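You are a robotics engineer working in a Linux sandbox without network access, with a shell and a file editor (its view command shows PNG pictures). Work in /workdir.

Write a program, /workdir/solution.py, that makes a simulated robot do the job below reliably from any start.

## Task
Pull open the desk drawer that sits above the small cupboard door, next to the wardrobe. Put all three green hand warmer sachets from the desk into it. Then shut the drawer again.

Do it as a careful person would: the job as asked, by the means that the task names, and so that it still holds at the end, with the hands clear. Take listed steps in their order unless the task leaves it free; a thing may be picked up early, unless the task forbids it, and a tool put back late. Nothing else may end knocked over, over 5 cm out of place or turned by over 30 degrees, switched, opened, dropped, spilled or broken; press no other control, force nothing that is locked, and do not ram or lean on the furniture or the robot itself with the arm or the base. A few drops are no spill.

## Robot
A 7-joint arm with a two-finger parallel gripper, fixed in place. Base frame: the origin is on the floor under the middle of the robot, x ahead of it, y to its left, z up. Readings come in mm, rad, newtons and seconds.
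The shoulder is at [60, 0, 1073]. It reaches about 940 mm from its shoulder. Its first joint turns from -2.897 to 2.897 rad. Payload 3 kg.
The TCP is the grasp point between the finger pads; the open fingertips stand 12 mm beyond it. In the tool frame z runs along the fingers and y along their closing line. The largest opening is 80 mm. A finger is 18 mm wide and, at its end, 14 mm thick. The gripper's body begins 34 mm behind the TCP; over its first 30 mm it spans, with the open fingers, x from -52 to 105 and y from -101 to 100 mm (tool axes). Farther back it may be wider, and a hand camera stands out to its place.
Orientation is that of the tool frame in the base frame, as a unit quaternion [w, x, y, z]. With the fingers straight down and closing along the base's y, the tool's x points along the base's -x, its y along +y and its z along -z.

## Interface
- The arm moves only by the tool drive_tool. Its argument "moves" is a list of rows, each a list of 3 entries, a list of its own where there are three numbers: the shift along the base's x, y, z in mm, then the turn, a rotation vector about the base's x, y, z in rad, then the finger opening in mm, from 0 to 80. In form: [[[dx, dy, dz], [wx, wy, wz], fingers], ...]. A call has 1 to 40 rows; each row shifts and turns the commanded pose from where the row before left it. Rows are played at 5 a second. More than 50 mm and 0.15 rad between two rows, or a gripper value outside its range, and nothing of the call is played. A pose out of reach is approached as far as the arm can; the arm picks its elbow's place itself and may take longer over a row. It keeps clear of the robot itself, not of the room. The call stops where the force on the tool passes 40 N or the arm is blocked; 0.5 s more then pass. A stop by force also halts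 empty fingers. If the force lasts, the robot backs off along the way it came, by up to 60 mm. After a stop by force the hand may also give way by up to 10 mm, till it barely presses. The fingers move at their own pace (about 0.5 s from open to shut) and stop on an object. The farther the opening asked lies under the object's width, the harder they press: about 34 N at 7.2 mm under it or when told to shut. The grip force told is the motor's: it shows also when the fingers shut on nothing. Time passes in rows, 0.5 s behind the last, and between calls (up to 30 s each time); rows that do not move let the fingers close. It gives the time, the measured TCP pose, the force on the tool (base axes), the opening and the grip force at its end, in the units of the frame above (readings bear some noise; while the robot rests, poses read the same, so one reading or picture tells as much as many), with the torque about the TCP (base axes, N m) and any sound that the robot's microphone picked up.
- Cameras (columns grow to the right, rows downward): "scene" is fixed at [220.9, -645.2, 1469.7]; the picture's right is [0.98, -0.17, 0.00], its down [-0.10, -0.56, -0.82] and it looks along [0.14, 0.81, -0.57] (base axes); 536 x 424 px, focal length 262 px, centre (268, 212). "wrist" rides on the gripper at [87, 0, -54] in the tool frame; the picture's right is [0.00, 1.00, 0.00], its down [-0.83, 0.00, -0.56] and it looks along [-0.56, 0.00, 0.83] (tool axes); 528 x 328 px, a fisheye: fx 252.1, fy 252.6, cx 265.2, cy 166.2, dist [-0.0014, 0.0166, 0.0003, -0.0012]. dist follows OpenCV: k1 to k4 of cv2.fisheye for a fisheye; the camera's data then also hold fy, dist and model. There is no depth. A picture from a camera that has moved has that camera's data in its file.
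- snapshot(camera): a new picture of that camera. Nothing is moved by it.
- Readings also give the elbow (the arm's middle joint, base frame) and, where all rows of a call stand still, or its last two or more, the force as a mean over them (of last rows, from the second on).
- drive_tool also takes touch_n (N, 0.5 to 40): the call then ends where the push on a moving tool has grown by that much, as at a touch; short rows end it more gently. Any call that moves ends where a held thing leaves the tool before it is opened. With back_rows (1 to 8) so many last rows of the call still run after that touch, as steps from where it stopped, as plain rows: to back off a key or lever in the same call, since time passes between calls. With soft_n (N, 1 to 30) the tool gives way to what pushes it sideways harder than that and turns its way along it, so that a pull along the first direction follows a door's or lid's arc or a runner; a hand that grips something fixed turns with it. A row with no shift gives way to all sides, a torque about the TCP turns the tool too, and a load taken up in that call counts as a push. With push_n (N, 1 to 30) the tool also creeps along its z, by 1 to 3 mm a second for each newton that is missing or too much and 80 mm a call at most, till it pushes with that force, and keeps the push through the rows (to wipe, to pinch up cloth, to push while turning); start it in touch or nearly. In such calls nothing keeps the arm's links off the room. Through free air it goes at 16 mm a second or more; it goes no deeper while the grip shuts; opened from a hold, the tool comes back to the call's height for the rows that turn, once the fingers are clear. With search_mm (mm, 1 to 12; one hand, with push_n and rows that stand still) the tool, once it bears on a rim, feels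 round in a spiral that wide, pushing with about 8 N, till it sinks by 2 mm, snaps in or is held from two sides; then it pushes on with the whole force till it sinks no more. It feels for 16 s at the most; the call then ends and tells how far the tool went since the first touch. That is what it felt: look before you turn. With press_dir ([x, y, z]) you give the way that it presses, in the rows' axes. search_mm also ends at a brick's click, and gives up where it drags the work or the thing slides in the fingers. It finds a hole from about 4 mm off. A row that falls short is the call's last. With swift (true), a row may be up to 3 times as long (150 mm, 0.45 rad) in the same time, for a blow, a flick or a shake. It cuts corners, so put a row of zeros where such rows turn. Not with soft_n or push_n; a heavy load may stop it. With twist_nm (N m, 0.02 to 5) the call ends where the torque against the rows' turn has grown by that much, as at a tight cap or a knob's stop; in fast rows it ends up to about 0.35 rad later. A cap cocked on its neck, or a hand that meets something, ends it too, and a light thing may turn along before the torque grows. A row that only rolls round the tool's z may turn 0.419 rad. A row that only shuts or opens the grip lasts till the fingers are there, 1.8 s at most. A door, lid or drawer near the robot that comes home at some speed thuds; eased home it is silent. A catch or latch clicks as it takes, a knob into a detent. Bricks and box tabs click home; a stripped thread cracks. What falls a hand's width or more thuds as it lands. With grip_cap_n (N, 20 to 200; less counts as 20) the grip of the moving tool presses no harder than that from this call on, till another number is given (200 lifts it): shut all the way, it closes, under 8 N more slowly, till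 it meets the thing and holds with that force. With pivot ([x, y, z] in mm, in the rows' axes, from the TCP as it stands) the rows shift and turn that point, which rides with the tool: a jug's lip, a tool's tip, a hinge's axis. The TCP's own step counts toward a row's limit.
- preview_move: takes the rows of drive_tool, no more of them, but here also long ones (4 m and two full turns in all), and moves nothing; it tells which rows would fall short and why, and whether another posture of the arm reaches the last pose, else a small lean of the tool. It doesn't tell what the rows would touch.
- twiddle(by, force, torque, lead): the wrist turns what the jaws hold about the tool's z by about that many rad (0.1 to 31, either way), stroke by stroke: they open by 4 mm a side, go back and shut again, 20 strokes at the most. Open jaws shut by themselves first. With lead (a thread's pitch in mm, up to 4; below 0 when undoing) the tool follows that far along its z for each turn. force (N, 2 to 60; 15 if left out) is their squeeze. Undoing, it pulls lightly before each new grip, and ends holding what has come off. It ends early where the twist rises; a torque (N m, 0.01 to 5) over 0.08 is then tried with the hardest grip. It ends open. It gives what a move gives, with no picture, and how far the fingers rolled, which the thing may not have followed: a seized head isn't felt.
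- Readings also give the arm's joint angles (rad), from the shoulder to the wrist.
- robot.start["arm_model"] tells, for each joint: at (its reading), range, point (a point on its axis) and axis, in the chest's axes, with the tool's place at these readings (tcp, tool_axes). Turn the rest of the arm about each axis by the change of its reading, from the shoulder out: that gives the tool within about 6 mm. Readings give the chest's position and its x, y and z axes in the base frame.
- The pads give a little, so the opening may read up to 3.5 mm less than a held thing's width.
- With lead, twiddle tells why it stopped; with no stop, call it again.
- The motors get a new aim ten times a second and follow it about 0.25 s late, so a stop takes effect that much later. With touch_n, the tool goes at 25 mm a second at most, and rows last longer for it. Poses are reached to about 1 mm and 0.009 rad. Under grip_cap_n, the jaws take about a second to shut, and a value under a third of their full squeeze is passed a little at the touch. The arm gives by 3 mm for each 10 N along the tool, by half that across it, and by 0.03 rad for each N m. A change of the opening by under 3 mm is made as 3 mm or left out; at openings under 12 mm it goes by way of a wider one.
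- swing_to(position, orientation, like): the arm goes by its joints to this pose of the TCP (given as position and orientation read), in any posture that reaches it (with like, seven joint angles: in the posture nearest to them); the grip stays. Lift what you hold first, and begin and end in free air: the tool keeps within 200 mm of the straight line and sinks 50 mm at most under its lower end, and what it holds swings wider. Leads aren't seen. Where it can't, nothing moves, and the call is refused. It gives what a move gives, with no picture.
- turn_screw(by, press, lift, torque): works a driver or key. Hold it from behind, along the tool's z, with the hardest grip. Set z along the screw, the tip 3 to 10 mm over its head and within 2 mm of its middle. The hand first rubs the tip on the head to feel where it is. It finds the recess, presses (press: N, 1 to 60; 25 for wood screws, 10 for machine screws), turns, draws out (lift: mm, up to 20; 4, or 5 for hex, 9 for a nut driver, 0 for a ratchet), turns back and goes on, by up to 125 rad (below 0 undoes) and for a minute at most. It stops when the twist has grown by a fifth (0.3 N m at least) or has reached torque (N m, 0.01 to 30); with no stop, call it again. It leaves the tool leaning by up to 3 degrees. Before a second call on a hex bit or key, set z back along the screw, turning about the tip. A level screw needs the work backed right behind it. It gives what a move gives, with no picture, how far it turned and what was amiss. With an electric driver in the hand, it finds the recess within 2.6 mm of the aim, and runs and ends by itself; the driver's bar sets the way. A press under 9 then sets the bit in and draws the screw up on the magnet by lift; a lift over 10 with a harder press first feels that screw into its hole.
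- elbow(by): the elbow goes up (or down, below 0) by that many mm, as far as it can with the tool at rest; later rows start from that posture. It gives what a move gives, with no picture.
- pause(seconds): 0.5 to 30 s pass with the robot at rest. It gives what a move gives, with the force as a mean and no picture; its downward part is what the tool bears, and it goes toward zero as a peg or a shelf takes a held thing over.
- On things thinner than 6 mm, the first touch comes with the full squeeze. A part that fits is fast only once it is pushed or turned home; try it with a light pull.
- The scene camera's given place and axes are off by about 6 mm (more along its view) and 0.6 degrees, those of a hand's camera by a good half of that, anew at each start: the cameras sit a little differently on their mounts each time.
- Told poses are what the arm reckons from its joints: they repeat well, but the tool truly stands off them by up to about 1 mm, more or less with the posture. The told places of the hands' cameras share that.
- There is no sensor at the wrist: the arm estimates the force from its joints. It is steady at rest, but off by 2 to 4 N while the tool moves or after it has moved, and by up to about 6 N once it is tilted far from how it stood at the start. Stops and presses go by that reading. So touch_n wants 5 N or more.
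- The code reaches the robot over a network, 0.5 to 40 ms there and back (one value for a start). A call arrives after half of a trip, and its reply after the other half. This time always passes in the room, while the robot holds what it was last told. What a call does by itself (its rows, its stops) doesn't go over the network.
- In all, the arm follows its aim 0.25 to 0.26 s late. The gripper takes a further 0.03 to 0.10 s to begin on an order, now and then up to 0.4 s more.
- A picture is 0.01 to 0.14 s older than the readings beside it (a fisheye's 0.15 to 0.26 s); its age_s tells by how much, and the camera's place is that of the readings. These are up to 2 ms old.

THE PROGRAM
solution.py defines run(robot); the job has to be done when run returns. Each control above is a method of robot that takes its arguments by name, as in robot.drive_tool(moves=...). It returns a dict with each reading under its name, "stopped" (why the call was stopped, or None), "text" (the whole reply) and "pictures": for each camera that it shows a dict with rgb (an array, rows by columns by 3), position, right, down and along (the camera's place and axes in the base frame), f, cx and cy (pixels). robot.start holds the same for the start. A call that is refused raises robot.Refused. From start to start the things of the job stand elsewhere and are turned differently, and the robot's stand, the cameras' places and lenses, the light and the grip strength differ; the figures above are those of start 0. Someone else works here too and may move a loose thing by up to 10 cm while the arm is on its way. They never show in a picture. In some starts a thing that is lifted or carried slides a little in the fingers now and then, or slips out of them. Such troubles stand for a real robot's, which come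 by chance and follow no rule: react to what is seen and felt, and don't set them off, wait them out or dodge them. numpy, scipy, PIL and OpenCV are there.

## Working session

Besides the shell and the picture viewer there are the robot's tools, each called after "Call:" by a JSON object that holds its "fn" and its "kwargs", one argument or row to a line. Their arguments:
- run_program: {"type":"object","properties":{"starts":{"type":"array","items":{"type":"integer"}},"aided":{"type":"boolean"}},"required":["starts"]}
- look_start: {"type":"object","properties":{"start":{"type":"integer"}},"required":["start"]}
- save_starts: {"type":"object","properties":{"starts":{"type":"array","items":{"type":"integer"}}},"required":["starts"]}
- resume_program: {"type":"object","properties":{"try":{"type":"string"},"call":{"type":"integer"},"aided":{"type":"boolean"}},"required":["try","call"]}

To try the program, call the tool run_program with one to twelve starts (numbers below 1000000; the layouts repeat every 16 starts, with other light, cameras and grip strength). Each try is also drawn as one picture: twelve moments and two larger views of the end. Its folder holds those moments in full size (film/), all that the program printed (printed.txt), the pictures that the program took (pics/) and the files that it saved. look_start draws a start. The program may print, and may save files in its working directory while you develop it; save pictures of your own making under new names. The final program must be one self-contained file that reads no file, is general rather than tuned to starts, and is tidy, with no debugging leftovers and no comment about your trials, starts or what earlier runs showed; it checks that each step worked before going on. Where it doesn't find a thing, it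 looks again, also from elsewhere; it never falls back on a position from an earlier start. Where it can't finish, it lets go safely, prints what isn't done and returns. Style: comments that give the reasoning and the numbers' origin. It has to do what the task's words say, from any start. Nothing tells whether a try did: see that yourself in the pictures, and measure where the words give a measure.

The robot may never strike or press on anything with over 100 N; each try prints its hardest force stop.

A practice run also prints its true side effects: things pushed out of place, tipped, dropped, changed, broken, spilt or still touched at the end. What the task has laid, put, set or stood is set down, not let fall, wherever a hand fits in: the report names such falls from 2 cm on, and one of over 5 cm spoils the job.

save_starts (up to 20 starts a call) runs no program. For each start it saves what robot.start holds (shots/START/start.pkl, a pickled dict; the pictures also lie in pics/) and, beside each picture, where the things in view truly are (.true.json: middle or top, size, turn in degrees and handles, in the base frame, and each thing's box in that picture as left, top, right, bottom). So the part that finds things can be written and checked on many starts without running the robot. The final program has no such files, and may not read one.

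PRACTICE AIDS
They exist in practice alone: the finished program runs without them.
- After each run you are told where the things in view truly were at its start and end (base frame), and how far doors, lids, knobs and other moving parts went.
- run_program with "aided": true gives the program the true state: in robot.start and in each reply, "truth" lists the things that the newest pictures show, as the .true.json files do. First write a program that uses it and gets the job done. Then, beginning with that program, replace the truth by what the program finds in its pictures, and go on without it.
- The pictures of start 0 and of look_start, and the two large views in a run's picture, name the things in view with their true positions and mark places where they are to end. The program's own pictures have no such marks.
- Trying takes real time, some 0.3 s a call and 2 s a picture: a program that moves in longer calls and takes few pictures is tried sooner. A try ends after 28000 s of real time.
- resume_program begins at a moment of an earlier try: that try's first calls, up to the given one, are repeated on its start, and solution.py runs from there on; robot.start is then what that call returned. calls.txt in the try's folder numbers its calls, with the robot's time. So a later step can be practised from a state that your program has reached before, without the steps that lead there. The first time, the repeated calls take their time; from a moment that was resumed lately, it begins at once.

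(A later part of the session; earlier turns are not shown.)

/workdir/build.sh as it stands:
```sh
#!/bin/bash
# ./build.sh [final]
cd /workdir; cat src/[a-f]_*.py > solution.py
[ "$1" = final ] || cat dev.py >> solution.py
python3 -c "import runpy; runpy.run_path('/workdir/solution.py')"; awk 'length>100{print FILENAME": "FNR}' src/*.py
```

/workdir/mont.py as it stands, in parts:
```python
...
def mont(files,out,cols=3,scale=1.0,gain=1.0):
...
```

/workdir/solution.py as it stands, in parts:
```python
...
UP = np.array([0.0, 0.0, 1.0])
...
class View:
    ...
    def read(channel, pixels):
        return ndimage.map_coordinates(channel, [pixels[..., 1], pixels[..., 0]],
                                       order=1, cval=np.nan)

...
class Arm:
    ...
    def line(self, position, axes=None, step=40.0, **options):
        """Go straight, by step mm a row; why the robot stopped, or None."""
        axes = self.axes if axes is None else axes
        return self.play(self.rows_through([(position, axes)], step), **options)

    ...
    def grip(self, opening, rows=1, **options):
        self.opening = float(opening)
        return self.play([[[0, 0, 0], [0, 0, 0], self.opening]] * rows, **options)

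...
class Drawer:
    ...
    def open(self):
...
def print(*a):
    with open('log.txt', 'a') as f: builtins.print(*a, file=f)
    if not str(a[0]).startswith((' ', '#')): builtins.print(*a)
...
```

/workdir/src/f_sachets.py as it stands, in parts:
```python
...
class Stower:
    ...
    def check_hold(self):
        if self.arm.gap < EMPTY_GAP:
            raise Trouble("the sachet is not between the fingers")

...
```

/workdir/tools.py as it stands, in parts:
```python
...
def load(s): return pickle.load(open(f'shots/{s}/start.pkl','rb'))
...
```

```bash
cd /workdir && cat src/f_sachets.py; cat dev.py; cat rep.sh
```

```text
# ---------------------------------------------------------------- moving the sachets

PINCH_OPENING = 54.0    # both fingertips then stand on the sachet, even across its short side
RELEASE_OPENING = 70.0  # lets the fold spring back with room to spare
RELEASE_HEIGHT = 30.0   # of the TCP: the film hangs 14 mm under the fingertips, so it about lands
HOVER = 110.0           # height of the last look at a sachet, above the pinch
# Leaning adds reach, as (degrees, cost). The body's heel is 15 mm off the desk at 36, 8 mm at 42.
LEANS = ((0, 0.0), (12, 0.6), (24, 1.2), (30, 1.6), (36, 1.9), (42, 5.0))
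CARRY_Z = 855.0         # the film clears the glasses case (top at 800), the hand's body the clothes
EMPTY_GAP = 0.2         # empty jaws shut to 0; a fold of film keeps them 1 to 2 mm apart
SURVEY = ((10, 150, 1110), (10, 480, 1110), (-100, 330, 1040), (60, 650, 1110))
# Places (v) in the drawer, outermost first; at those the hand stays 19 mm off the side walls.
SLOTS = (-52.0, 52.0, -26.0, 26.0, -13.0, 13.0, 0.0)
FLOOR_CELL = 3.0
DRAWER_FLOOR = plane_grid(np.arange(-130, WANTED_TRAVEL + BOX_FRONT, FLOOR_CELL),
                          np.arange(-BOX_HALF, BOX_HALF, FLOOR_CELL), BOX_FLOOR + 4)


def hand_underside():
    """Tool-frame points on the low parts of the hand, 10 mm outside its outline."""
    body = [(x, y, -HAND_BEGINS) for x in np.linspace(-HAND_BACK - 10, HAND_BACK + 10, 7)
            for y in np.linspace(-HAND_HALF - 10, HAND_HALF + 10, 11)]
    camera = [(x, y, -HAND_BEGINS) for x in (80, 100, HAND_CAMERA_SIDE + 10) for y in (-35, 0, 35)]
    fingers = [(x, side * (PINCH_OPENING / 2 + out), z) for x in (-15, 0, 15) for side in (-1, 1)
               for out, z in ((0, FINGERTIP), (20, FINGERTIP), (35, -15))]
    return np.array(body + camera + fingers)


HAND_UNDERSIDE = hand_underside()


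class Pinch:
    """A way to pinch a sachet: where between the fingertips, and how the hand stands."""

    def __init__(self, desk, sachet, place, heading, tilt):
        self.sachet, self.place, self.heading, self.tilt = sachet, place, heading, tilt
        self.axes = leaning(heading, tilt)
        # The TCP when the fingertips' lower edge (9 mm off their middle) is on the sachet.
        lowest = FINGERTIP * self.axes[:, 2] - 9 * np.sign(tilt) * self.axes[:, 0]
        self.position = desk.point([*place, 0]) - FINGERTIP * self.axes[:, 2]
        self.position[2] = DESK_TOP + 3 - lowest[2]
        self.roll = roll_for(self.position, heading)

    def raised(self, height):
        return self.position + UP * height, self.roll, self.tilt

    def same_attitude(self, other):
        return abs(wrap(self.heading - other.heading)) + abs(self.tilt - other.tilt) < 0.02

    def resembles(self, other):
        return (np.linalg.norm(self.place - other.place) < 15
                and abs(wrap(self.heading - other.heading)) < 0.4)


class Stower:
    """Takes the sachets from the desk into the open drawer."""

    def __init__(self, arm, drawer):
        self.arm, self.desk = arm, drawer.desk
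        # Midway between the desk's edge behind the hand and the drawer's wall before its camera.
        self.shaft = (DESK_EDGE + HAND_BACK + drawer.travel + BOX_FRONT - HAND_CAMERA_SIDE) / 2
        self.stowed = 0
        self.floor = np.zeros(DRAWER_FLOOR.shape[:2])  # 1 green film, -1 purple print, 0 bare
        self.desk_views = []    # newest first
        self.tried = []         # pinches made so far

    # ------------------------------------------------------------ looking

    def look_at_desk(self):
        self.desk_views.insert(0, DeskView(self.arm.look(), self.desk))
        return self.desk_views[0].sachets

    def next_pinch(self):
        """Search the desk from right to left; a pinch on the next sachet, None if there is none."""
        self.arm.opening = 80.0  # the fingers hide least when wide open
        rest(self.arm, self.desk)
        any_seen = False
        for place in SURVEY:
            stance = upright(self.desk, *place, tilt=-0.15)
            if stretch(stance[0], stance_axes(*stance)) > 690:
                continue
            self.arm.visit(stance)
            for sachet in sorted(self.look_at_desk(),
                                 key=lambda s: (not s.whole, np.linalg.norm(s.centre))):
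                any_seen = True
                pinch = self.plan_pinch(sachet)
                if pinch is not None:
                    return pinch
        if any_seen:
            raise Trouble("a sachet lies out of reach")
        return None

    def film_at_fingertips(self):
        """Whether green film, or its purple diamond, shows right at the shut fingertips."""
        view = self.arm.look()
        beside_tips = plane_grid(np.arange(12, 31, 2), np.arange(-12, 13, 2), FINGERTIP)
        colour = view.at(view.greenness, self.arm.position + beside_tips @ self.arm.axes.T)
        return np.mean(np.abs(colour - np.median(view.greenness)) > GREEN) > 0.15

    def fingers_are_free(self):
        """Whether no sachet hangs on the open fingers, judged in the picture's box around them.

        One on the floor beyond them is over twice as far away and fills a tenth of the box.
        """
        view = self.arm.look()
        row, column = int(view.data["cy"]), int(view.data["cx"])
        box = view.greenness[row + 62:row + 130, column - 130:column + 130]
        return np.mean(box > np.median(view.greenness) + GREEN) < 0.18

    def look_in_drawer(self):
        """Map the film on the drawer's floor, and count a sachet if one has come in."""
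        self.arm.visit(upright(self.desk, self.shaft, 0, 880))
        view = self.arm.look()
        green = view.at(view.greenness, self.desk.point(DRAWER_FLOOR))
        green = np.nan_to_num(green - np.nanmedian(green))
        floor = np.sign(green) * (np.abs(green) > GREEN)
        # One that lies on top of the others covers no more floor, but it changes the pattern.
        changed = ndimage.binary_opening(floor != self.floor).sum() * FLOOR_CELL ** 2
        self.stowed += bool(changed > 0.06 * np.prod(SACHET_SIZE))
        self.floor = floor

    def barest_slot(self):
        """The place in the drawer with least film under the fingers, and the height to let go."""
        under = [np.abs(DRAWER_FLOOR[..., 1] - slot) < PINCH_OPENING / 2 for slot in SLOTS]
        covered = [np.count_nonzero(self.floor[strip]) * FLOOR_CELL ** 2
                   / (PINCH_OPENING * SACHET_SIZE[1]) for strip in under]
        best = np.argmin(np.round(covered, 1))
        # Pressed onto one another the sachets tangle, so allow for one's thickness.
        return SLOTS[best], RELEASE_HEIGHT + (9 if covered[best] > 0.1 else 0)

    # ------------------------------------------------------------ choosing a pinch

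    def in_the_way(self, points):
        """Which base-frame points lie in front of a dark thing, by the newest picture of each."""
        dark = np.full(points.shape[:-1], np.nan)
        for view in self.desk_views[:4]:
            dark = np.where(np.isnan(dark), view.darkness(points), dark)
        u, v, _ = np.moveaxis(self.desk.local(points), -1, 0)
        return (dark > 0.5) & (inside_desk_edge(u, v) > 10)

    def possible_pinches(self, sachet, first_heading):
        """Pinches that are in reach, each with a cost that grows with its awkwardness."""
        lengthwise = bearing(sachet.lengthwise @ self.desk.axes[:2])
        for heading in first_heading + np.radians(np.arange(0, 360, 15)):
            side = self.desk.axes[:2] @ level(heading)
            jaw = np.array([-side[1], side[0]])
            # Off the middle, the longer end is to lie under the camera, where the drawer has room.
            for back, aside in itertools.product((8, 20, 32, 44, -8), (0, -12, 12)):
                place = sachet.centre - back * side + aside * jaw
                tips = np.array([place + way * (PINCH_OPENING / 2 + 3) * jaw for way in (-1, 1)])
                if sachet.depth(place) < 8 or inside_desk_edge(*tips.T).min() < 12:
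                    continue
                footing = min(sachet.depth(tip) for tip in tips)
                for degrees, lean_cost in LEANS:
                    pinch = Pinch(self.desk, sachet, place, heading, np.radians(degrees))
                    span = max(stretch(pinch.position + UP * h, pinch.axes) for h in (0, HOVER))
                    if span > 708 or not ROLL_RANGE[0] < pinch.roll < ROLL_RANGE[1]:
                        continue
                    # Jaws across the short side make a neat fold that springs back flat.
                    yield pinch, (2.5 * abs(np.sin(heading - lengthwise))
                                  + (np.hypot(back - 8, aside) / 18) ** 2
                                  + 0.4 * max(8 - footing, 0) + lean_cost
                                  + 0.25 * abs(pinch.roll) + 0.06 * max(span - 675, 0)
                                  + 2 * sum(map(pinch.resembles, self.tried)))

    def plan_pinch(self, sachet, current=None):
        """The best pinch that keeps clear of walls and other things, or None.

        A hand that already hovers in the attitude of current keeps it unless much is gained.
        """
        first = current.heading if current else bearing(sachet.lengthwise @ self.desk.axes[:2])
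        options = list(self.possible_pinches(sachet, first))
        if not options:
            return None
        points = np.array([p.position + HAND_UNDERSIDE @ p.axes.T for p, _ in options])
        costs = np.array([cost + (1.5 if current and not p.same_attitude(current) else 0)
                          for p, cost in options]) + 0.6 * self.in_the_way(points).sum(1)
        u, v, _ = np.moveaxis(self.desk.local(points), -1, 0)
        costs[((u < WALL + 15) | (v < WARDROBE + 15)).any(1)] = np.inf
        return options[costs.argmin()][0] if np.isfinite(costs.min()) else None

    def hover(self, pinch):
        """Go over a sachet and look until plan and picture agree; someone may have moved it."""
        arm = self.arm
        arm.opening = PINCH_OPENING
        for _ in range(5):
            goal, (position, roll, tilt) = pinch.raised(HOVER), arm.stance()
            if np.linalg.norm(goal[0] - position) > 40 or abs(goal[1] - roll) > 0.3:
                # Cross at cruising height; the last stretch is straight down.
                arm.visit((at_height(position, max(position[2], CRUISE_Z)), roll, tilt),
                          (at_height(goal[0], CRUISE_Z), *goal[1:]), goal)
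            else:
                arm.visit(goal)
            away, sachet = min(((np.linalg.norm(s.centre - pinch.sachet.centre), s)
                                for s in self.look_at_desk()),
                               key=lambda pair: pair[0], default=(np.inf, None))
            hovered, pinch = pinch, self.plan_pinch(sachet, pinch) if away < 150 else None
            if pinch is None:
                break
            if pinch.same_attitude(hovered) and np.linalg.norm(pinch.place - hovered.place) < 20:
                return pinch
        raise Trouble("no pinch was found on the sachet from close by")

    # ------------------------------------------------------------ handling

    def pick(self, pinch):
        """The sachet is wider than the jaws but soft: press on it and gather up a fold."""
        arm = self.arm
        self.tried.append(pinch)
        arm.go(pinch.position + UP * 22, pinch.axes, step=25)
        # Two looks at a sachet that lies still agree to 12 mm; the hand hides what is over 22 deep.
        least_depth = np.clip(pinch.sachet.depth(pinch.place) - 12, 3, 22)
        if not any(sachet.depth(pinch.place) > least_depth
                   for sachet in DeskView(arm.look(), self.desk).sachets):
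            raise Trouble("the sachet is no longer under the fingers")
        unloaded = arm.force[2]  # the force estimate is off by a few newtons
        for force in (6, 7, 8):  # and so may raise a false alarm on the way down
            arm.line(pinch.position - UP * 8, pinch.axes, step=4, touch_n=force)
            if arm.position[2] < pinch.position[2] + 3:
                break
        if arm.position[2] > pinch.position[2] + 12:  # even a doubled sachet is thinner
            raise Trouble("the hand met something above the sachet")
        # About 8 N make the fingertips drag the film; the lightest grip spares the pad inside.
        press = {"push_n": float(np.clip(8 + unloaded, 4, 14)), "press_dir": [0, 0, -1]}
        arm.grip(PINCH_OPENING, rows=3, **press)
        arm.grip(0, rows=3, grip_cap_n=20, **press)
        arm.line(arm.position + UP * 20, step=7)
        self.check_hold()

    def check_hold(self):
        if self.arm.gap < EMPTY_GAP:
            raise Trouble("the sachet is not between the fingers")

    def carry_through(self, *stances):
        stopped = self.arm.glide(*stances, step=30)
        self.check_hold()
        self.arm.arrived(stopped, stances[-1][0])

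    def lane(self, v, z):
        """The point at v that lies farthest in from the desk's edge and is in easy reach."""
        for depth in (170, 140, 110, 80):
            point = self.desk.point([DESK_EDGE - depth, v, z])
            if stretch(point, leaning(0.0, 0.0)) < 690:
                break
        return point

    def carry(self, pinch, slot):
        """Bring the held sachet over its place in the drawer.

        A sachet that falls can tumble by its own length, and the floor is out of reach. So the
        way runs low and well inside the desk, and crosses the edge only over the drawer.
        """
        desk = self.desk
        z = CARRY_Z + max(np.linalg.norm(pinch.place - pinch.sachet.centre) - 10, 0)
        v = pinch.place[1]
        self.carry_through(pinch.raised(z - pinch.position[2]), (self.lane(v, z), pinch.roll, 0.0))
        if not self.film_at_fingertips():
            raise Trouble("no sachet is seen in the fingers")
        behind_drawer = desk.local(self.lane(np.clip(v, slot, 80), z))
        self.carry_through(upright(desk, *behind_drawer), upright(desk, self.shaft, slot, z))

    def lower(self, slot, height):
        """Lower the held sachet to the drawer's floor."""
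        arm, desk = self.arm, self.desk
        for v in (slot, slot / 2, 0.0):  # if the hand meets a side wall, try nearer the middle
            self.carry_through(upright(desk, self.shaft, v, DESK_TOP + 30))
            low = desk.point([self.shaft, v, BOX_FLOOR + height])
            arm.line(low, leaning(desk.yaw, 0.0), step=5, touch_n=8)
            self.check_hold()
            if arm.position[2] < low[2] + 12:
                return
        raise Trouble("the hand does not get down into the drawer")

    def release(self):
        """Open the fingers and see that they come up bare."""
        arm = self.arm
        low, axes = arm.position, arm.axes
        arm.grip(RELEASE_OPENING, rows=3)
        for way in (8, -8, None):
            arm.go(low + UP * 75, axes, step=12)
            if self.fingers_are_free():
                return
            if way:  # strip it off against the floor
                arm.line(low - UP * 10, axes, step=5, touch_n=6)
                arm.grip(80, rows=3)
                arm.line(arm.position + self.desk.v * way, axes, step=4, touch_n=8)
        raise Trouble("a sachet clings to the fingers")

    def clear_hand(self):
        """From wherever a step has ended: set down what is still held, open and rise."""
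        arm = self.arm
        u, v, z = self.desk.local(arm.position)
        if arm.opening == 0:
            if arm.gap > EMPTY_GAP or self.film_at_fingertips():
                ground = DESK_TOP if inside_desk_edge(u, v) > 0 else BOX_FLOOR
                arm.line(at_height(arm.position, min(z, ground + RELEASE_HEIGHT)),
                         step=5, touch_n=8)
            arm.grip(RELEASE_OPENING, rows=3)
        arm.go(at_height(arm.position, max(z, CRUISE_Z)), step=25)

    def fetch(self, pinch):
        slot, height = self.barest_slot()
        pinch = self.hover(pinch)
        self.pick(pinch)
        self.carry(pinch, slot)
        self.lower(slot, height)
        self.release()

    def stow_all(self):
        """Fetch sachets until the desk shows none; a miss or a slip costs one more round."""
        for _ in range(4 * SACHET_COUNT):
            pinch = self.next_pinch()
            if pinch is None:
                break
            try:
                self.fetch(pinch)
            except Trouble as trouble:
                print(f"Looking again: {trouble}.")
            self.clear_hand()
            self.look_in_drawer()  # one that slipped may have landed in it, too
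        else:
            raise Trouble("a sachet is still on the desk")
        if self.stowed < SACHET_COUNT:
            raise Trouble(f"only {self.stowed} were seen to arrive, and no more are in sight")


# ---------------------------------------------------------------- the job

def run(robot):
    failures = (Trouble, robot.Refused)

    def attempt(name, step, let_go):
        """Do a step; if it fails, say so and free the hand. Whether it worked."""
        try:
            step()
            return True
        except failures as trouble:
            print(f"Not done: {name} ({trouble}).")
        try:
            let_go()
        except failures as trouble:
            print(f"The hand could not be drawn clear ({trouble}).")
        return False

    arm = Arm(robot)
    try:
        drawer = Drawer(arm, find_desk(arm))
    except failures as trouble:
        print(f"Not done: the whole job ({trouble}).")
        return
    if attempt("opening the drawer, and so the sachets", drawer.open, drawer.let_go):
        stower = Stower(arm, drawer)
        attempt("putting all three sachets in", stower.stow_all, stower.clear_hand)
    if drawer.travel > 0:
        attempt("shutting the drawer", drawer.shut, drawer.let_go)


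# ================================================================ development only
import builtins, sys
np.set_printoptions(suppress=True, linewidth=200)
def print(*a):
    with open('log.txt', 'a') as f: builtins.print(*a, file=f)
    if not str(a[0]).startswith((' ', '#')): builtins.print(*a)
DEV = {'desk': None}
def after(owner, name, fn):
    old = getattr(owner, name)
    def new(*a, **k):
        r = old(*a, **k); fn(r, *a, **k); return r
    setattr(owner, name, new)
def _note(r, arm, o):
    d = DEV['desk']; f = sys._getframe(2); names = []
    while f and len(names) < 2:
        if f.f_code.co_name not in ('play', 'new', 'line', 'go', 'glide', 'carry_through', 'visit', 'grip'): names.append(f.f_code.co_name)
        f = f.f_back
    print('  t%.1f' % o['t'], names[0], 'p', d.local(arm.position).round(1) if d else arm.position, 'F', (d.axes @ arm.force).round(0) if d else '', 'g', arm.gap, 'q', np.round(o['joint angles'], 2), (o['stopped'] or '')[:90], [l[:80] for l in o.get('text', '').split('\n') if 'sound' in l or 'hear' in l] or '')
after(Arm, 'note', _note)
after(Drawer, '__init__', lambda r, s, a, d: (DEV.update(desk=d), print('# desk', d.params, 'room', s.free_travel())))
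after(Drawer, 'feel_front', lambda r, s: (DEV.update(desk=s.desk), print('# felt', r)))
after(Drawer, 'sight', lambda r, s: print('# sight', r, s.travel))
after(Stower, 'look_at_desk', lambda r, s: print('# sachets', [(x.centre.round(), x.whole) for x in r]))
def _plan(p, s, sachet, cur=None):
    if p is None: return print('# plan None')
    pts = (p.position + HAND_UNDERSIDE @ p.axes.T)
    print('# plan', sachet.centre.round(), 'off', (p.place - sachet.centre).round(), 'skew %.0f roll %.2f tilt %.0f stretch %.0f dark %d' % ((np.degrees(p.heading - bearing(sachet.lengthwise @ s.desk.axes[:2])) + 90) % 180 - 90, p.roll, np.degrees(p.tilt), stretch(p.position, p.axes), s.in_the_way(pts).sum()))
after(Stower, 'plan_pinch', _plan)
after(Stower, 'film_at_fingertips', lambda r, s: print('# holds', r, s.arm.gap))
after(Stower, 'fingers_are_free', lambda r, s: print('# free', r))
after(Stower, 'look_in_drawer', lambda r, s: print('# stowed', s.stowed, 'film %.2f' % (np.count_nonzero(s.floor) * 9 / 82 / 118), s.barest_slot()))
after(DeskView, '__init__', lambda r, s, v, d: sys._getframe(2).f_code.co_name == 'pick' and _close(s, sys._getframe(2).f_locals['pinch']))
def _close(s, p): print('# close', [round(x.depth(p.place)) for x in s.sachets])
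#!/bin/bash
# summary of the runs with this number
for d in /workdir/runs/$1_start*; do echo "== $(basename $d)"; grep -vE '^  t|^# sachets|^# free True|^# holds True' $d/log.txt | cut -c1-130 | sed 's/^# //' | awk '/^plan/{p=$0;next}{if(p)print p;p="";print}' | tr '\n' '|' | sed -E 's/([0-9]\.[0-9])[0-9]+/\1/g; s/  +/ /g'; echo; grep -E '^  t' $d/log.txt | grep -E 'stopped|sound|hear' | grep -vE ' (feel_front|pick|press_home) .*force on the tool ch' | cut -c1-220; done
```

```bash
cd /workdir && python3 - <<'E'
p='src/f_sachets.py'
s=open(p).read()
s=s.replace("RELEASE_OPENING = 70.0  # lets the fold spring back with room to spare\n","RELEASE_OPENING = 80.0  # the widest: the fold springs back, and can wedge in a narrower gap\n")
s=s.replace("""                arm.line(low - UP * 10, axes, step=5, touch_n=6)
                arm.grip(80, rows=3)
""","""                arm.line(low - UP * 10, axes, step=5, touch_n=6)
""")
open(p,'w').write(s)
E
./build.sh; grep -n "RELEASE_OPENING" solution.py; cat pics.py
```

```text
696:RELEASE_OPENING = 80.0  # the widest: the fold springs back, and can wedge in a narrower gap
970:        arm.grip(RELEASE_OPENING, rows=3)
989:            arm.grip(RELEASE_OPENING, rows=3)
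# python3 pics.py RUNPREFIX kind[,kind] [last|all] [cols scale]  -> montage of the looks of that kind
import sys,glob,cv2,numpy as np,mont
kinds=sys.argv[2].split(','); mode=sys.argv[3] if len(sys.argv)>3 else 'last'
ims=[]
for d in sorted(glob.glob('runs/%s*'%sys.argv[1])):
    L=[l.split()[1] for l in open(d+'/log.txt') if l.startswith('# ') and l.split()[1] in('sight','sachets','holds','free','stowed','close')]
    F=sorted(glob.glob(d+'/pics/*wrist.png'))[-len(L):]
    sel=[(k,f) for k,f in zip(L,F) if k in kinds]
    if mode=='last': sel=sel[-1:]
    for k,f in sel:
        im=cv2.imread(f); im=np.clip(im*(95/im.mean()),0,255).astype(np.uint8)
        cv2.putText(im,'%s %s %s'%(d.split('start')[1],k,f[-13:-10]),(3,20),0,.7,(0,255,255),2); ims.append(im)
mont.mont(ims,'/tmp/m.png',int(sys.argv[4]) if len(sys.argv)>4 else 4,float(sys.argv[5]) if len(sys.argv)>5 else .6)
```

Call:
{"fn": "run_program", "kwargs": {
  "starts": [64,69,74,71]
}}

```text
start 64: the program ran to its end; ended at 248 s after 150 calls; force stops 0; side effects: none; picture: runs/016_start64/film.png
truly, at the start (base frame, mm): desk drawer middle [604.0, 390.0, 622.0], slid to 0.0 (shut 0.0, open 360.0); hand warmer sachet middle [389.0, 441.0, 763.0], turned -80.0 degrees; hand warmer sachet middle [62.0, 786.0, 763.0], turned -21.0 degrees; hand warmer sachet middle [442.0, 772.0, 763.0], turned 174.0 degrees
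truly, at the end (base frame, mm): desk drawer middle [604.0, 390.0, 622.0], slid to -0.0 (shut 0.0, open 360.0)
truly, parts that move: desk drawer slides from 0 (shut) to 360 (open) mm: 0 at the start, 0 to 232.1 on the way, -0 at the end; desk cupboard door turns from 0 (shut) to 88 (open) degrees: 0 at the start, 0 to 0 on the way, 0 at the end; outer box latch turns from 0 (shut) to 100 (open) degrees: -0 at the start, -0 to -0 on the way, -0 at the end

start 69: the program ran to its end; ended at 221 s after 146 calls; force stops 0; side effects: none; picture: runs/016_start69/film.png
truly, at the start (base frame, mm): desk drawer middle [603.0, -252.0, 622.0], slid to 0.0 (shut 0.0, open 360.0); hand warmer sachet middle [558.0, -100.0, 763.0], turned 144.0 degrees; hand warmer sachet middle [531.0, 187.0, 763.0], turned -72.0 degrees; hand warmer sachet middle [688.0, 132.0, 763.0], turned 109.0 degrees; first wardrobe door middle [389.0, -687.0, 1337.0], turned to 0.0 degrees (shut 0.0, open 88.0)
truly, at the end (base frame, mm): desk drawer middle [603.0, -252.0, 622.0], slid to 0.0 (shut 0.0, open 360.0)
truly, parts that move: desk drawer slides from 0 (shut) to 360 (open) mm: 0 at the start, 0 to 238.3 on the way, 0 at the end; first wardrobe door turns from 0 (shut) to 88 (open) degrees: 0 at the start, 0 to 0 on the way, 0 at the end; desk cupboard door turns from 0 (shut) to 88 (open) degrees: 0 at the start, 0 to 0 on the way, 0 at the end
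Looking again: the sachet is not between the fingers.

start 74: the program ran to its end; ended at 257 s after 160 calls; force stops 0; side effects: none; picture: runs/016_start74/film.png
truly, at the start (base frame, mm): desk drawer middle [746.0, 390.0, 622.0], slid to 0.0 (shut 0.0, open 360.0); hand warmer sachet middle [745.0, 441.0, 763.0], turned 136.0 degrees; hand warmer sachet middle [411.0, 518.0, 763.0], turned -134.0 degrees; hand warmer sachet middle [668.0, 644.0, 763.0], turned 16.0 degrees
truly, at the end (base frame, mm): desk drawer middle [746.0, 390.0, 622.0], slid to -0.0 (shut 0.0, open 360.0)
truly, parts that move: desk drawer slides from 0 (shut) to 360 (open) mm: 0 at the start, 0 to 257.4 on the way, -0 at the end; desk cupboard door turns from 0 (shut) to 88 (open) degrees: 0 at the start, 0 to 0 on the way, 0 at the end
Looking again: the sachet is no longer under the fingers.

start 71: the program ran to its end; ended at 231 s after 148 calls; force stops 0; side effects: none; picture: runs/016_start71/film.png
truly, at the start (base frame, mm): desk drawer middle [803.0, -302.0, 622.0], slid to 0.0 (shut 0.0, open 360.0); hand warmer sachet middle [747.0, -30.0, 763.0], turned 15.0 degrees; hand warmer sachet middle [800.0, 156.0, 763.0], turned -122.0 degrees; hand warmer sachet middle [907.0, -133.0, 763.0], turned -172.0 degrees
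truly, at the end (base frame, mm): desk drawer middle [803.0, -302.0, 622.0], slid to 0.0 (shut 0.0, open 360.0)
truly, parts that move: desk drawer slides from 0 (shut) to 360 (open) mm: 0 at the start, 0 to 256.3 on the way, 0 at the end; desk cupboard door turns from 0 (shut) to 88 (open) degrees: 0 at the start, 0 to 0 on the way, 0 at the end
```

```bash
cd /workdir && ./rep.sh 016; python3 pics.py 016 stowed all 4 0.55
```

```text
== 016_start64
desk [452.0 235.5 3.9 ] room 258.8|sight 7.5 0.0|felt -1.8|sight 232.3 232.1|plan [-101. 187.] off [-6. -5.] skew 0 roll 0.7 tilt 0 stretch 476 dark 0|close [-294, 45]|stowed 1 film 0.7 (52.0, 30.0)|plan [-374. 381.] off [ 7. -3.] skew -16 roll -3.2 tilt 36 stretch 676 dark 0|close [40]|stowed 2 film 1.5 (-13.0, 39.0)|plan [-123. 664.] off [ 7. -3.] skew -0 roll -2.7 tilt 12 stretch 660 dark 0|close [43]|stowed 3 film 1.7 (26.0, 39.0)|sight 232.3 232.1|sight 0.1 0.0|
== 016_start69
desk [ 384.1 -251.3 3.1] room 263.3|sight -8.2 0.0|felt -4.5|sight 238.9 238.4|plan [-168. 152.] off [-5. 7.] skew 0 roll -1.1 tilt 0 stretch 432 dark 0|close [39, -218]|Looking again: the sachet is not between the fingers.|stowed 1 film 0.7 (52.0, 30.0)|plan [-141. 439.] off [-8. 2.] skew -1 roll 0.0 tilt 0 stretch 436 dark 0|close [-104, -108, 37]|stowed 2 film 1.4 (13.0, 39.0)|plan [-298. 384.] off [-8. 3.] skew -0 roll -0.1 tilt 0 stretch 568 dark 0|close [38]|stowed 3 film 2.0 (-13.0, 39.0)|sight 238.1 238.4|sight -0.0 0.0|
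== 016_start71
desk [ 585.6 -303.4 3.1] room 463.9|sight -5.7 0.0|felt -2.7|sight 256.7 256.1|plan [-160. 274.] off [-2. -8.] skew -0 roll 1.2 tilt 0 stretch 609 dark 0|close [-115, -151, 39]|stowed 1 film 0.7 (52.0, 30.0)|plan [-322. 168.] off [6. 5.] skew 46 roll -2.6 tilt 36 stretch 686 dark 0|close [34]|stowed 2 film 1.5 (-13.0, 39.0)|plan [-212. 458.] off [ 8. -2.] skew 45 roll -0.0 tilt 0 stretch 666 dark 0|close [35]|stowed 3 film 2.2 (26.0, 39.0)|sight 256.7 256.1|sight 0.5 0.0|
== 016_start74
desk [596.0 237.1 3.9] room 449.2|sight 2.5 0.0|felt 0.9|sight 256.9 257.1|plan [-250. 42.] off [ 6. 19.] skew -75 roll -2.0 tilt 36 stretch 683 dark 2|close [22]|stowed 1 film 0.8 (52.0, 30.0)|plan [-69. 333.] off [0. 8.] skew 0 roll -1.3 tilt 0 stretch 548 dark 0|close [-11]|Looking again: the sachet is no longer under the fingers.|stowed 1 film 0.8 (52.0, 30.0)|plan [-81. 271.] off [0. 8.] skew 0 roll -1.4 tilt 0 stretch 550 dark 0|close [41]|stowed 2 film 1.6 (-52.0, 39.0)|plan [-336. 238.] off [20. -0.] skew -61 roll -3.1 tilt 36 stretch 687 dark 0|close [24]|stowed 3 film 1.9 (26.0, 39.0)|sight 257.1 257.1|sight -0.0 0.0|
  t243.1 press_home p [ -3.1   1.1 638.8] F [10. -1. -2.] g 11.0 q [ 0.04  1.2   0.07  1.72  1.76  1.31 -1.26]  ['heard: click']
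```

View /tmp/m.png

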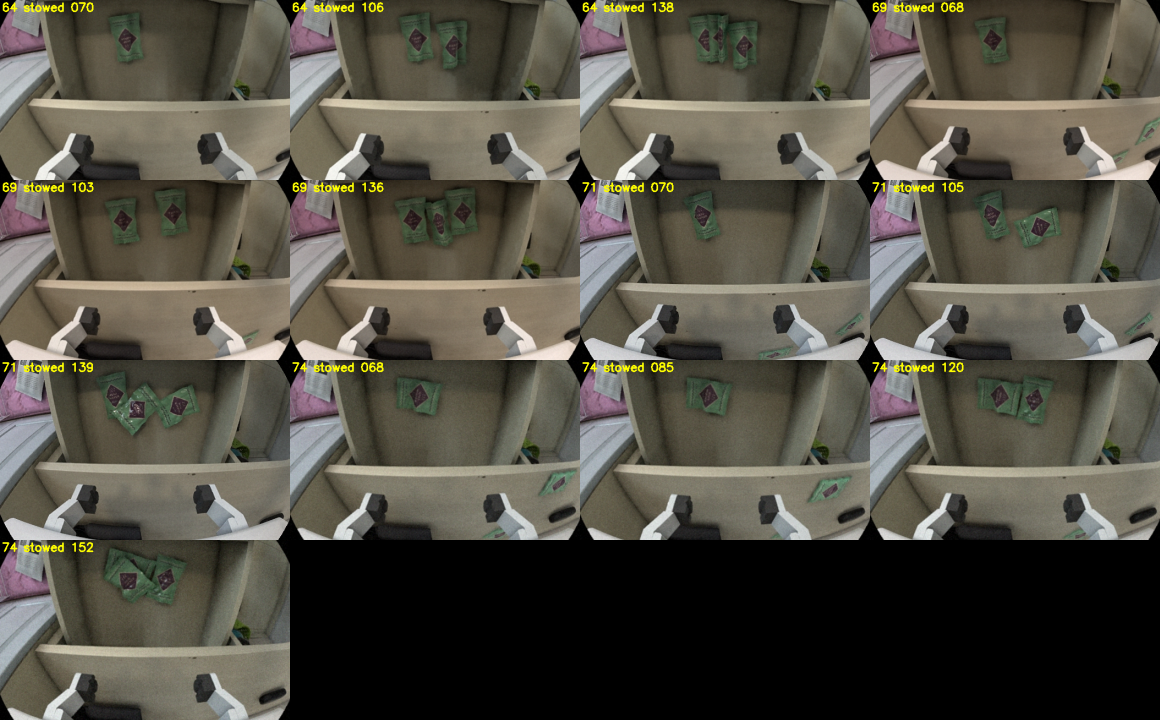

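```bash
cd /workdir && grep -n -B16 -A6 "Looking again" runs/016_start69/log.txt | cut -c1-220; grep -h press_home runs/016_*/log.txt | cut -c1-230; cat runs/016_start69/printed.txt
```

```text
28-# sachets [(array([-292.,  380.]), True), (array([-168.,  151.]), True), (array([-140.,  436.]), True)]
29-# plan [-168.  151.] off [-5.  7.] skew 0 roll -1.14 tilt 0 stretch 432 dark 0
30-  t46.1 hover p [-172.6  158.   885.4] F [-2. -0.  2.] g 53.9 q [-0.22  0.19  0.04  2.36 -0.01  0.58 -1.13]  
31-# sachets [(array([-292.,  377.]), False), (array([-168.,  152.]), True), (array([-115.,  423.]), False)]
32-# plan [-168.  152.] off [-5.  7.] skew 0 roll -1.13 tilt 0 stretch 432 dark 0
33-  t48.7 pick p [-172.9  158.4  796.5] F [-2. -1.  2.] g 53.9 q [-0.22  0.41  0.03  2.34 -0.03  0.38 -1.12]  
34-# close [39, -218]
35-  t51.9 pick p [-173.   159.1  774.8] F [-2. -2.  2.] g 53.9 q [-0.21  0.47  0.03  2.33 -0.03  0.34 -1.11] stopped in row 8: the force on the tool changed by as much as was asked; the commanded pos 
36-  t53.0 pick p [-173.4  159.2  774.4] F [-1. -2. 10.] g 53.9 q [-0.21  0.48  0.03  2.33 -0.03  0.34 -1.11]  
37-  t56.8 pick p [-173.8  159.   774.7] F [-2. -0.  8.] g 1.9 q [-0.21  0.48  0.02  2.33 -0.04  0.33 -1.1 ]  
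38-  t57.9 pick p [-172.6  159.1  791.2] F [-2.  0.  1.] g 1.9 q [-0.21  0.43  0.03  2.35 -0.04  0.36 -1.1 ]  
39-  t59.2 carry p [-186.3  159.1  855.2] F [-0.  0.  1.] g 1.6 q [-0.22  0.29  0.04  2.32 -0.02  0.53 -1.12]  
40-# holds True 1.6
41-  t64.3 carry p [ 52.8 -52.9 855. ] F [-2.  1.  1.] g 1.6 q [-0.48  0.05 -0.34  2.69  0.05  0.4  -0.88]  
42-  t65.4 lower p [ 51.1 -51.7 790. ] F [-2.  1.  1.] g 1.2 q [-0.54  0.28 -0.22  2.66  0.27  0.22 -1.02]  
43-  t73.1 lower p [ 51.4 -52.  613.7] F [-1.  0.  1.] g 0.0 q [-0.83  0.88  0.06  2.4   0.34 -0.14 -1.12]  
44:Looking again: the sachet is not between the fingers.
45-# holds True 0.0
46-  t74.9 clear_hand p [ 51.3 -52.  612.5] F [-1.  0.  1.] g 0.6 q [-0.83  0.88  0.06  2.4   0.33 -0.14 -1.12]  
47-  t76.4 clear_hand p [ 51.2 -52.  612.5] F [-0. -0.  1.] g 80.0 q [-0.83  0.88  0.06  2.4   0.33 -0.14 -1.12]  
48-  t79.7 clear_hand p [ 51.7 -51.8 960.5] F [ 0.  0. -1.] g 80.0 q [-0.48 -0.25 -0.36  2.65 -0.13  0.73 -0.74]  
49-  t80.8 look_in_drawer p [ 51.6   0.5 879. ] F [0. 1. 2.] g 80.0 q [-0.43 -0.12 -0.32  2.81 -0.08  0.45 -0.67]  
50-# stowed 1 film 0.74 (52.0, 30.0)
  t234.9 press_home p [ -3.4  -3.9 638.6] F [ 2. -4. -4.] g 11.0 q [ 0.21  1.09 -0.07  2.12  1.91  1.5  -1.52] stopped in row 7: the force on the tool changed by as much as was asked; the commanded pos ['heard: click']
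  t208.9 press_home p [ -3.6   0.6 638.8] F [-2. -3.  3.] g 10.8 q [-0.9   1.13 -0.19  2.03  1.54  1.59 -1.48] stopped in row 8: the force on the tool changed by as much as was asked; the commanded pos ['heard: click']
  t219.6 press_home p [ -4.2   0.3 639.3] F [ 3. -3. -4.] g 11.2 q [-1.1   1.31  0.31  1.53  1.36  1.17 -1.11] stopped in row 9: the force on the tool changed by as much as was asked; the commanded pos ['heard: click']
  t243.1 press_home p [ -3.1   1.1 638.8] F [10. -1. -2.] g 11.0 q [ 0.04  1.2   0.07  1.72  1.76  1.31 -1.26]  ['heard: click']
Looking again: the sachet is not between the fingers.
```

```bash
cd /workdir && python3 - <<'E'
p='src/f_sachets.py'
s=open(p).read()
old="""            self.check_hold()
            if arm.position[2] < low[2] + 12:
                return
"""
new="""            if arm.position[2] < low[2] + 12:
                return
            self.check_hold()
"""
assert old in s
s=s.replace(old,new)
open(p,'w').write(s)
E
./build.sh final; wc -l solution.py
python3 - <<'E'
import re,ast
s=open('/workdir/solution.py').read()
t=ast.parse(s)
names=set()
for n in ast.walk(t):
    if isinstance(n,(ast.FunctionDef,ast.ClassDef)): names.add(n.name)
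    if isinstance(n,ast.Name) and isinstance(n.ctx,ast.Store): names.add(n.id)
    if isinstance(n,ast.Attribute) and isinstance(n.ctx,ast.Store): names.add(n.attr)
    if isinstance(n,ast.arg): names.add(n.arg)
for n in sorted(names):
    if len(re.findall(r'\b'+n+r'\b',s))<2: print('once:',n)
print([l for l in s.split('\n') if re.search(r'trial|\bstart [0-9]|earlier run|debug|open\(|truth|pickle',l)])
E
python3 -m pyflakes solution.py 2>&1 | head
```

```text
1046 solution.py
['    def open(self):']
python3.13: No module named pyflakes
```

Call:
{"fn": "run_program", "kwargs": {
  "starts": [1600,2401,3202,4803,6404,8005,9606,11207,12808,14409,16010,17611]
}}

```text
start 1600: the program ran to its end; ended at 248 s after 146 calls; force stops 0; side effects: none; picture: runs/017_start1600/film.png
truly, at the start (base frame, mm): desk drawer middle [604.0, 390.0, 622.0], slid to 0.0 (shut 0.0, open 360.0); hand warmer sachet middle [390.0, 441.0, 763.0], turned -80.0 degrees; hand warmer sachet middle [62.0, 786.0, 763.0], turned -21.0 degrees; hand warmer sachet middle [443.0, 772.0, 763.0], turned 174.0 degrees; first wardrobe door middle [761.0, -69.0, 1337.0], turned to 0.0 degrees (shut 0.0, open 88.0)
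truly, at the end (base frame, mm): desk drawer middle [604.0, 390.0, 622.0], slid to -0.0 (shut 0.0, open 360.0)
truly, parts that move: desk drawer slides from 0 (shut) to 360 (open) mm: 0 at the start, 0 to 236.8 on the way, -0 at the end; first wardrobe door turns from 0 (shut) to 88 (open) degrees: 0 at the start, 0 to 0 on the way, 0 at the end; desk cupboard door turns from 0 (shut) to 88 (open) degrees: 0 at the start, 0 to 0 on the way, 0 at the end; outer box latch turns from 0 (shut) to 100 (open) degrees: -0 at the start, -0 to -0 on the way, -0 at the end

start 2401: the program ran to its end; ended at 229 s after 146 calls; force stops 0; side effects: none; picture: runs/017_start2401/film.png
truly, at the start (base frame, mm): desk drawer middle [746.0, 390.0, 622.0], slid to 0.0 (shut 0.0, open 360.0); hand warmer sachet middle [624.0, 325.0, 763.0], turned -31.0 degrees; hand warmer sachet middle [338.0, 585.0, 763.0], turned 44.0 degrees; hand warmer sachet middle [732.0, 573.0, 763.0], turned 72.0 degrees
truly, at the end (base frame, mm): desk drawer middle [745.0, 390.0, 622.0], slid to 0.1 (shut 0.0, open 360.0)
truly, parts that move: desk drawer slides from 0 (shut) to 360 (open) mm: 0 at the start, 0 to 257.8 on the way, 0.1 at the end; desk cupboard door turns from 0 (shut) to 88 (open) degrees: 0 at the start, 0 to 0 on the way, 0 at the end

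start 3202: the program ran to its end; ended at 231 s after 148 calls; force stops 0; side effects: none; picture: runs/017_start3202/film.png
truly, at the start (base frame, mm): desk drawer middle [603.0, -251.0, 622.0], slid to 0.0 (shut 0.0, open 360.0); hand warmer sachet middle [457.0, -149.0, 763.0], turned -16.0 degrees; hand warmer sachet middle [568.0, 81.0, 763.0], turned 124.0 degrees; hand warmer sachet middle [738.0, -13.0, 763.0], turned 142.0 degrees
truly, at the end (base frame, mm): desk drawer middle [603.0, -251.0, 622.0], slid to -0.0 (shut 0.0, open 360.0)
truly, parts that move: desk drawer slides from 0 (shut) to 360 (open) mm: 0 at the start, 0 to 240.8 on the way, -0 at the end; desk cupboard door turns from 0 (shut) to 88 (open) degrees: 0 at the start, 0 to 0 on the way, 0 at the end

start 4803: the program ran to its end; ended at 238 s after 147 calls; force stops 0; side effects: none; picture: runs/017_start4803/film.png
truly, at the start (base frame, mm): desk drawer middle [803.0, -301.0, 622.0], slid to 0.0 (shut 0.0, open 360.0); hand warmer sachet middle [675.0, -254.0, 763.0], turned 74.0 degrees; hand warmer sachet middle [814.0, 185.0, 763.0], turned -127.0 degrees; hand warmer sachet middle [945.0, 5.0, 763.0], turned -84.0 degrees
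truly, at the end (base frame, mm): desk drawer middle [803.0, -301.0, 622.0], slid to -0.0 (shut 0.0, open 360.0)
truly, parts that move: desk drawer slides from 0 (shut) to 360 (open) mm: 0 at the start, 0 to 256.4 on the way, -0 at the end; desk cupboard door turns from 0 (shut) to 88 (open) degrees: 0 at the start, 0 to 0 on the way, 0 at the end

start 6404: the program ran to its end; ended at 264 s after 162 calls; force stops 0; side effects: none; picture: runs/017_start6404/film.png
truly, at the start (base frame, mm): desk drawer middle [745.0, 390.0, 622.0], slid to 0.0 (shut 0.0, open 360.0); hand warmer sachet middle [717.0, 488.0, 763.0], turned 11.0 degrees; hand warmer sachet middle [196.0, 752.0, 763.0], turned -111.0 degrees; hand warmer sachet middle [401.0, 695.0, 763.0], turned -8.0 degrees
truly, at the end (base frame, mm): desk drawer middle [745.0, 390.0, 622.0], slid to -0.0 (shut 0.0, open 360.0)
truly, parts that move: desk drawer slides from 0 (shut) to 360 (open) mm: 0 at the start, 0 to 255.9 on the way, -0 at the end; desk cupboard door turns from 0 (shut) to 88 (open) degrees: 0 at the start, 0 to 0 on the way, 0 at the end; outer box latch turns from 0 (shut) to 100 (open) degrees: -0 at the start, -0 to -0 on the way, -0 at the end
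Looking again: the sachet is no longer under the fingers.

start 8005: the program ran to its end; ended at 266 s after 172 calls; force stops 0; side effects: none; picture: runs/017_start8005/film.png
truly, at the start (base frame, mm): desk drawer middle [603.0, -252.0, 622.0], slid to 0.0 (shut 0.0, open 360.0); hand warmer sachet middle [558.0, -100.0, 763.0], turned 144.0 degrees; hand warmer sachet middle [531.0, 187.0, 763.0], turned -72.0 degrees; hand warmer sachet middle [688.0, 132.0, 763.0], turned 109.0 degrees
truly, at the end (base frame, mm): desk drawer middle [603.0, -252.0, 622.0], slid to -0.0 (shut 0.0, open 360.0)
truly, parts that move: desk drawer slides from 0 (shut) to 360 (open) mm: 0 at the start, 0 to 239.9 on the way, -0 at the end; desk cupboard door turns from 0 (shut) to 88 (open) degrees: 0 at the start, 0 to 0 on the way, 0 at the end
Looking again: the sachet is not between the fingers.

start 9606: the program ran to its end; ended at 250 s after 160 calls; force stops 0; side effects: none; picture: runs/017_start9606/film.png
truly, at the start (base frame, mm): desk drawer middle [425.0, -781.0, 622.0], slid to 0.0 (shut 0.0, open 360.0); hand warmer sachet middle [362.0, -666.0, 763.0], turned 156.0 degrees; hand warmer sachet middle [655.0, -459.0, 763.0], turned -46.0 degrees; hand warmer sachet middle [715.0, -617.0, 763.0], turned 108.0 degrees
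truly, at the end (base frame, mm): desk drawer middle [425.0, -781.0, 622.0], slid to -0.0 (shut 0.0, open 360.0)
truly, parts that move: desk drawer slides from 0 (shut) to 360 (open) mm: 0 at the start, 0 to 256.7 on the way, -0 at the end; desk cupboard door turns from 0 (shut) to 88 (open) degrees: 0 at the start, 0 to 0 on the way, 0 at the end
Looking again: the sachet is no longer under the fingers.

start 11207: the program ran to its end; ended at 238 s after 146 calls; force stops 0; side effects: none; picture: runs/017_start11207/film.png
truly, at the start (base frame, mm): desk drawer middle [803.0, -302.0, 622.0], slid to 0.0 (shut 0.0, open 360.0); hand warmer sachet middle [747.0, -30.0, 763.0], turned 15.0 degrees; hand warmer sachet middle [800.0, 156.0, 763.0], turned -122.0 degrees; hand warmer sachet middle [907.0, -133.0, 763.0], turned -172.0 degrees
truly, at the end (base frame, mm): desk drawer middle [803.0, -302.0, 622.0], slid to -0.0 (shut 0.0, open 360.0)
truly, parts that move: desk drawer slides from 0 (shut) to 360 (open) mm: 0 at the start, 0 to 258.1 on the way, -0 at the end; desk cupboard door turns from 0 (shut) to 88 (open) degrees: 0 at the start, 0 to 0 on the way, 0 at the end
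Looking again: the sachet is not between the fingers.

start 12808: the program ran to its end; ended at 231 s after 148 calls; force stops 0; side effects: none; picture: runs/017_start12808/film.png
truly, at the start (base frame, mm): desk drawer middle [803.0, -301.0, 622.0], slid to 0.0 (shut 0.0, open 360.0); hand warmer sachet middle [684.0, -162.0, 763.0], turned 178.0 degrees; hand warmer sachet middle [811.0, 138.0, 763.0], turned 138.0 degrees; hand warmer sachet middle [879.0, -150.0, 763.0], turned -167.0 degrees
truly, at the end (base frame, mm): desk drawer middle [803.0, -301.0, 622.0], slid to 0.0 (shut 0.0, open 360.0)
truly, parts that move: desk drawer slides from 0 (shut) to 360 (open) mm: 0 at the start, 0 to 257.3 on the way, 0 at the end; desk cupboard door turns from 0 (shut) to 88 (open) degrees: 0 at the start, 0 to 0 on the way, 0 at the end

start 14409: the program ran to its end; ended at 253 s after 154 calls; force stops 0; side effects: none; picture: runs/017_start14409/film.png
truly, at the start (base frame, mm): desk drawer middle [390.0, -746.0, 622.0], slid to 0.0 (shut 0.0, open 360.0); hand warmer sachet middle [622.0, -445.0, 763.0], turned -29.0 degrees; hand warmer sachet middle [722.0, -248.0, 763.0], turned -115.0 degrees; hand warmer sachet middle [791.0, -507.0, 763.0], turned -175.0 degrees; first wardrobe door middle [-69.0, -902.0, 1337.0], turned to 0.0 degrees (shut 0.0, open 88.0)
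truly, at the end (base frame, mm): desk drawer middle [390.0, -746.0, 622.0], slid to -0.0 (shut 0.0, open 360.0)
truly, parts that move: desk drawer slides from 0 (shut) to 360 (open) mm: 0 at the start, 0 to 254.9 on the way, -0 at the end; first wardrobe door turns from 0 (shut) to 88 (open) degrees: 0 at the start, 0 to 0 on the way, 0 at the end; desk cupboard door turns from 0 (shut) to 88 (open) degrees: 0 at the start, 0 to 0 on the way, 0 at the end; outer box latch turns from 0 (shut) to 100 (open) degrees: -0 at the start, -0 to -0 on the way, -0 at the end

start 16010: the program ran to its end; ended at 235 s after 147 calls; force stops 0; side effects: none; picture: runs/017_start16010/film.png
truly, at the start (base frame, mm): desk drawer middle [745.0, 390.0, 622.0], slid to 0.0 (shut 0.0, open 360.0); hand warmer sachet middle [745.0, 442.0, 763.0], turned 136.0 degrees; hand warmer sachet middle [411.0, 518.0, 763.0], turned -134.0 degrees; hand warmer sachet middle [668.0, 644.0, 763.0], turned 16.0 degrees
truly, at the end (base frame, mm): desk drawer middle [745.0, 390.0, 622.0], slid to 0.0 (shut 0.0, open 360.0)
truly, parts that move: desk drawer slides from 0 (shut) to 360 (open) mm: 0 at the start, 0 to 257.2 on the way, 0 at the end; desk cupboard door turns from 0 (shut) to 88 (open) degrees: 0 at the start, 0 to 0 on the way, 0 at the end

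start 17611: the program ran to its end; ended at 249 s after 163 calls; force stops 0; side effects: none; picture: runs/017_start17611/film.png
truly, at the start (base frame, mm): desk drawer middle [753.0, -201.0, 622.0], slid to 0.0 (shut 0.0, open 360.0); hand warmer sachet middle [632.0, -63.0, 763.0], turned -145.0 degrees; hand warmer sachet middle [591.0, 114.0, 763.0], turned 4.0 degrees; hand warmer sachet middle [747.0, 319.0, 763.0], turned -124.0 degrees
truly, at the end (base frame, mm): desk drawer middle [753.0, -201.0, 622.0], slid to -0.0 (shut 0.0, open 360.0)
truly, parts that move: desk drawer slides from 0 (shut) to 360 (open) mm: 0 at the start, 0 to 256.2 on the way, -0 at the end; desk cupboard door turns from 0 (shut) to 88 (open) degrees: 0 at the start, 0 to 0 on the way, 0 at the end; outer box latch turns from 0 (shut) to 100 (open) degrees: -0 at the start, -0 to -0 on the way, -0 at the end
Looking again: the sachet is no longer under the fingers.
```

```bash
cd /workdir && cmp <(cat src/[a-f]_*.py) solution.py && echo "solution.py is the clean build"; ls -d runs/017*; ls runs/017_start8005 runs/017_start8005/pics | head -70; cat runs/017_start8005/pics/$(ls runs/017_start8005/pics | grep 'wrist.*json' | tail -1); head -5 runs/017_start8005/calls.txt | cut -c1-250
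```

```text
solution.py is the clean build
runs/017_start11207
runs/017_start12808
runs/017_start14409
runs/017_start1600
runs/017_start16010
runs/017_start17611
runs/017_start2401
runs/017_start3202
runs/017_start4803
runs/017_start6404
runs/017_start8005
runs/017_start9606
runs/017_start8005:
calls.txt
film
film.png
pics
printed.txt
solution.py

runs/017_start8005/pics:
000_scene.json
000_scene.png
000_wrist.json
000_wrist.png
003_wrist.json
003_wrist.png
007_wrist.json
007_wrist.png
012_wrist.json
012_wrist.png
019_wrist.json
019_wrist.png
033_wrist.json
033_wrist.png
042_wrist.json
042_wrist.png
046_wrist.json
046_wrist.png
049_wrist.json
049_wrist.png
058_wrist.json
058_wrist.png
066_wrist.json
066_wrist.png
070_wrist.json
070_wrist.png
074_wrist.json
074_wrist.png
077_wrist.json
077_wrist.png
086_wrist.json
086_wrist.png
095_wrist.json
095_wrist.png
100_wrist.json
100_wrist.png
104_wrist.json
104_wrist.png
108_wrist.json
108_wrist.png
111_wrist.json
111_wrist.png
120_wrist.json
120_wrist.png
128_wrist.json
128_wrist.png
133_wrist.json
133_wrist.png
137_wrist.json
137_wrist.png
141_wrist.json
141_wrist.png
144_wrist.json
144_wrist.png
152_wrist.json
152_wrist.png
161_wrist.json
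161_wrist.png
165_wrist.json
165_wrist.png
169_wrist.json
{"position": [245.9, -287.5, 806.8], "right": [0.1705, -0.0019, 0.9853], "down": [-0.0017, -1.0, -0.0016], "along": [0.9853, -0.0013, -0.1705], "f": 252.1, "cx": 265.2, "cy": 166.2, "fy": 252.6, "dist": [-0.0014, 0.0166, 0.0003, -0.0012], "model": "fisheye", "age_s": 0.201}1 1.9 s drive_tool
2 3.0 s pause
3 3.0 s snapshot
4 5.3 s drive_tool
5 6.3 s pause
```

```bash
cd /workdir && cat > fin.py <<'E'
# python3 fin.py NNN : for clean builds, the last look into the drawer of each try -> /tmp/m.png
import sys,glob,json,cv2,numpy as np,mont
ims=[]
for d in sorted(glob.glob('runs/%s_*'%sys.argv[1]),key=lambda d:int(d.split('start')[1])):
    F=[f for f in sorted(glob.glob(d+'/pics/*wrist.png')) if abs(json.load(open(f[:-3]+'json'))['position'][2]-934)<4
       and abs(json.load(open(f[:-3]+'json'))['along'][2]+.83)<.02]
    f=F[-1]; im=cv2.imread(f)[0:200,90:440]; im=np.clip(im*(95/im.mean()),0,255).astype(np.uint8)
    cv2.putText(im,'%s %s'%(d.split('start')[1],f[-13:-10]),(3,190),0,.6,(0,255,255),2); ims.append(im)
mont.mont(ims,'/tmp/m.png',4,1.0)
E
python3 fin.py 017
```

```text
(no output)
```

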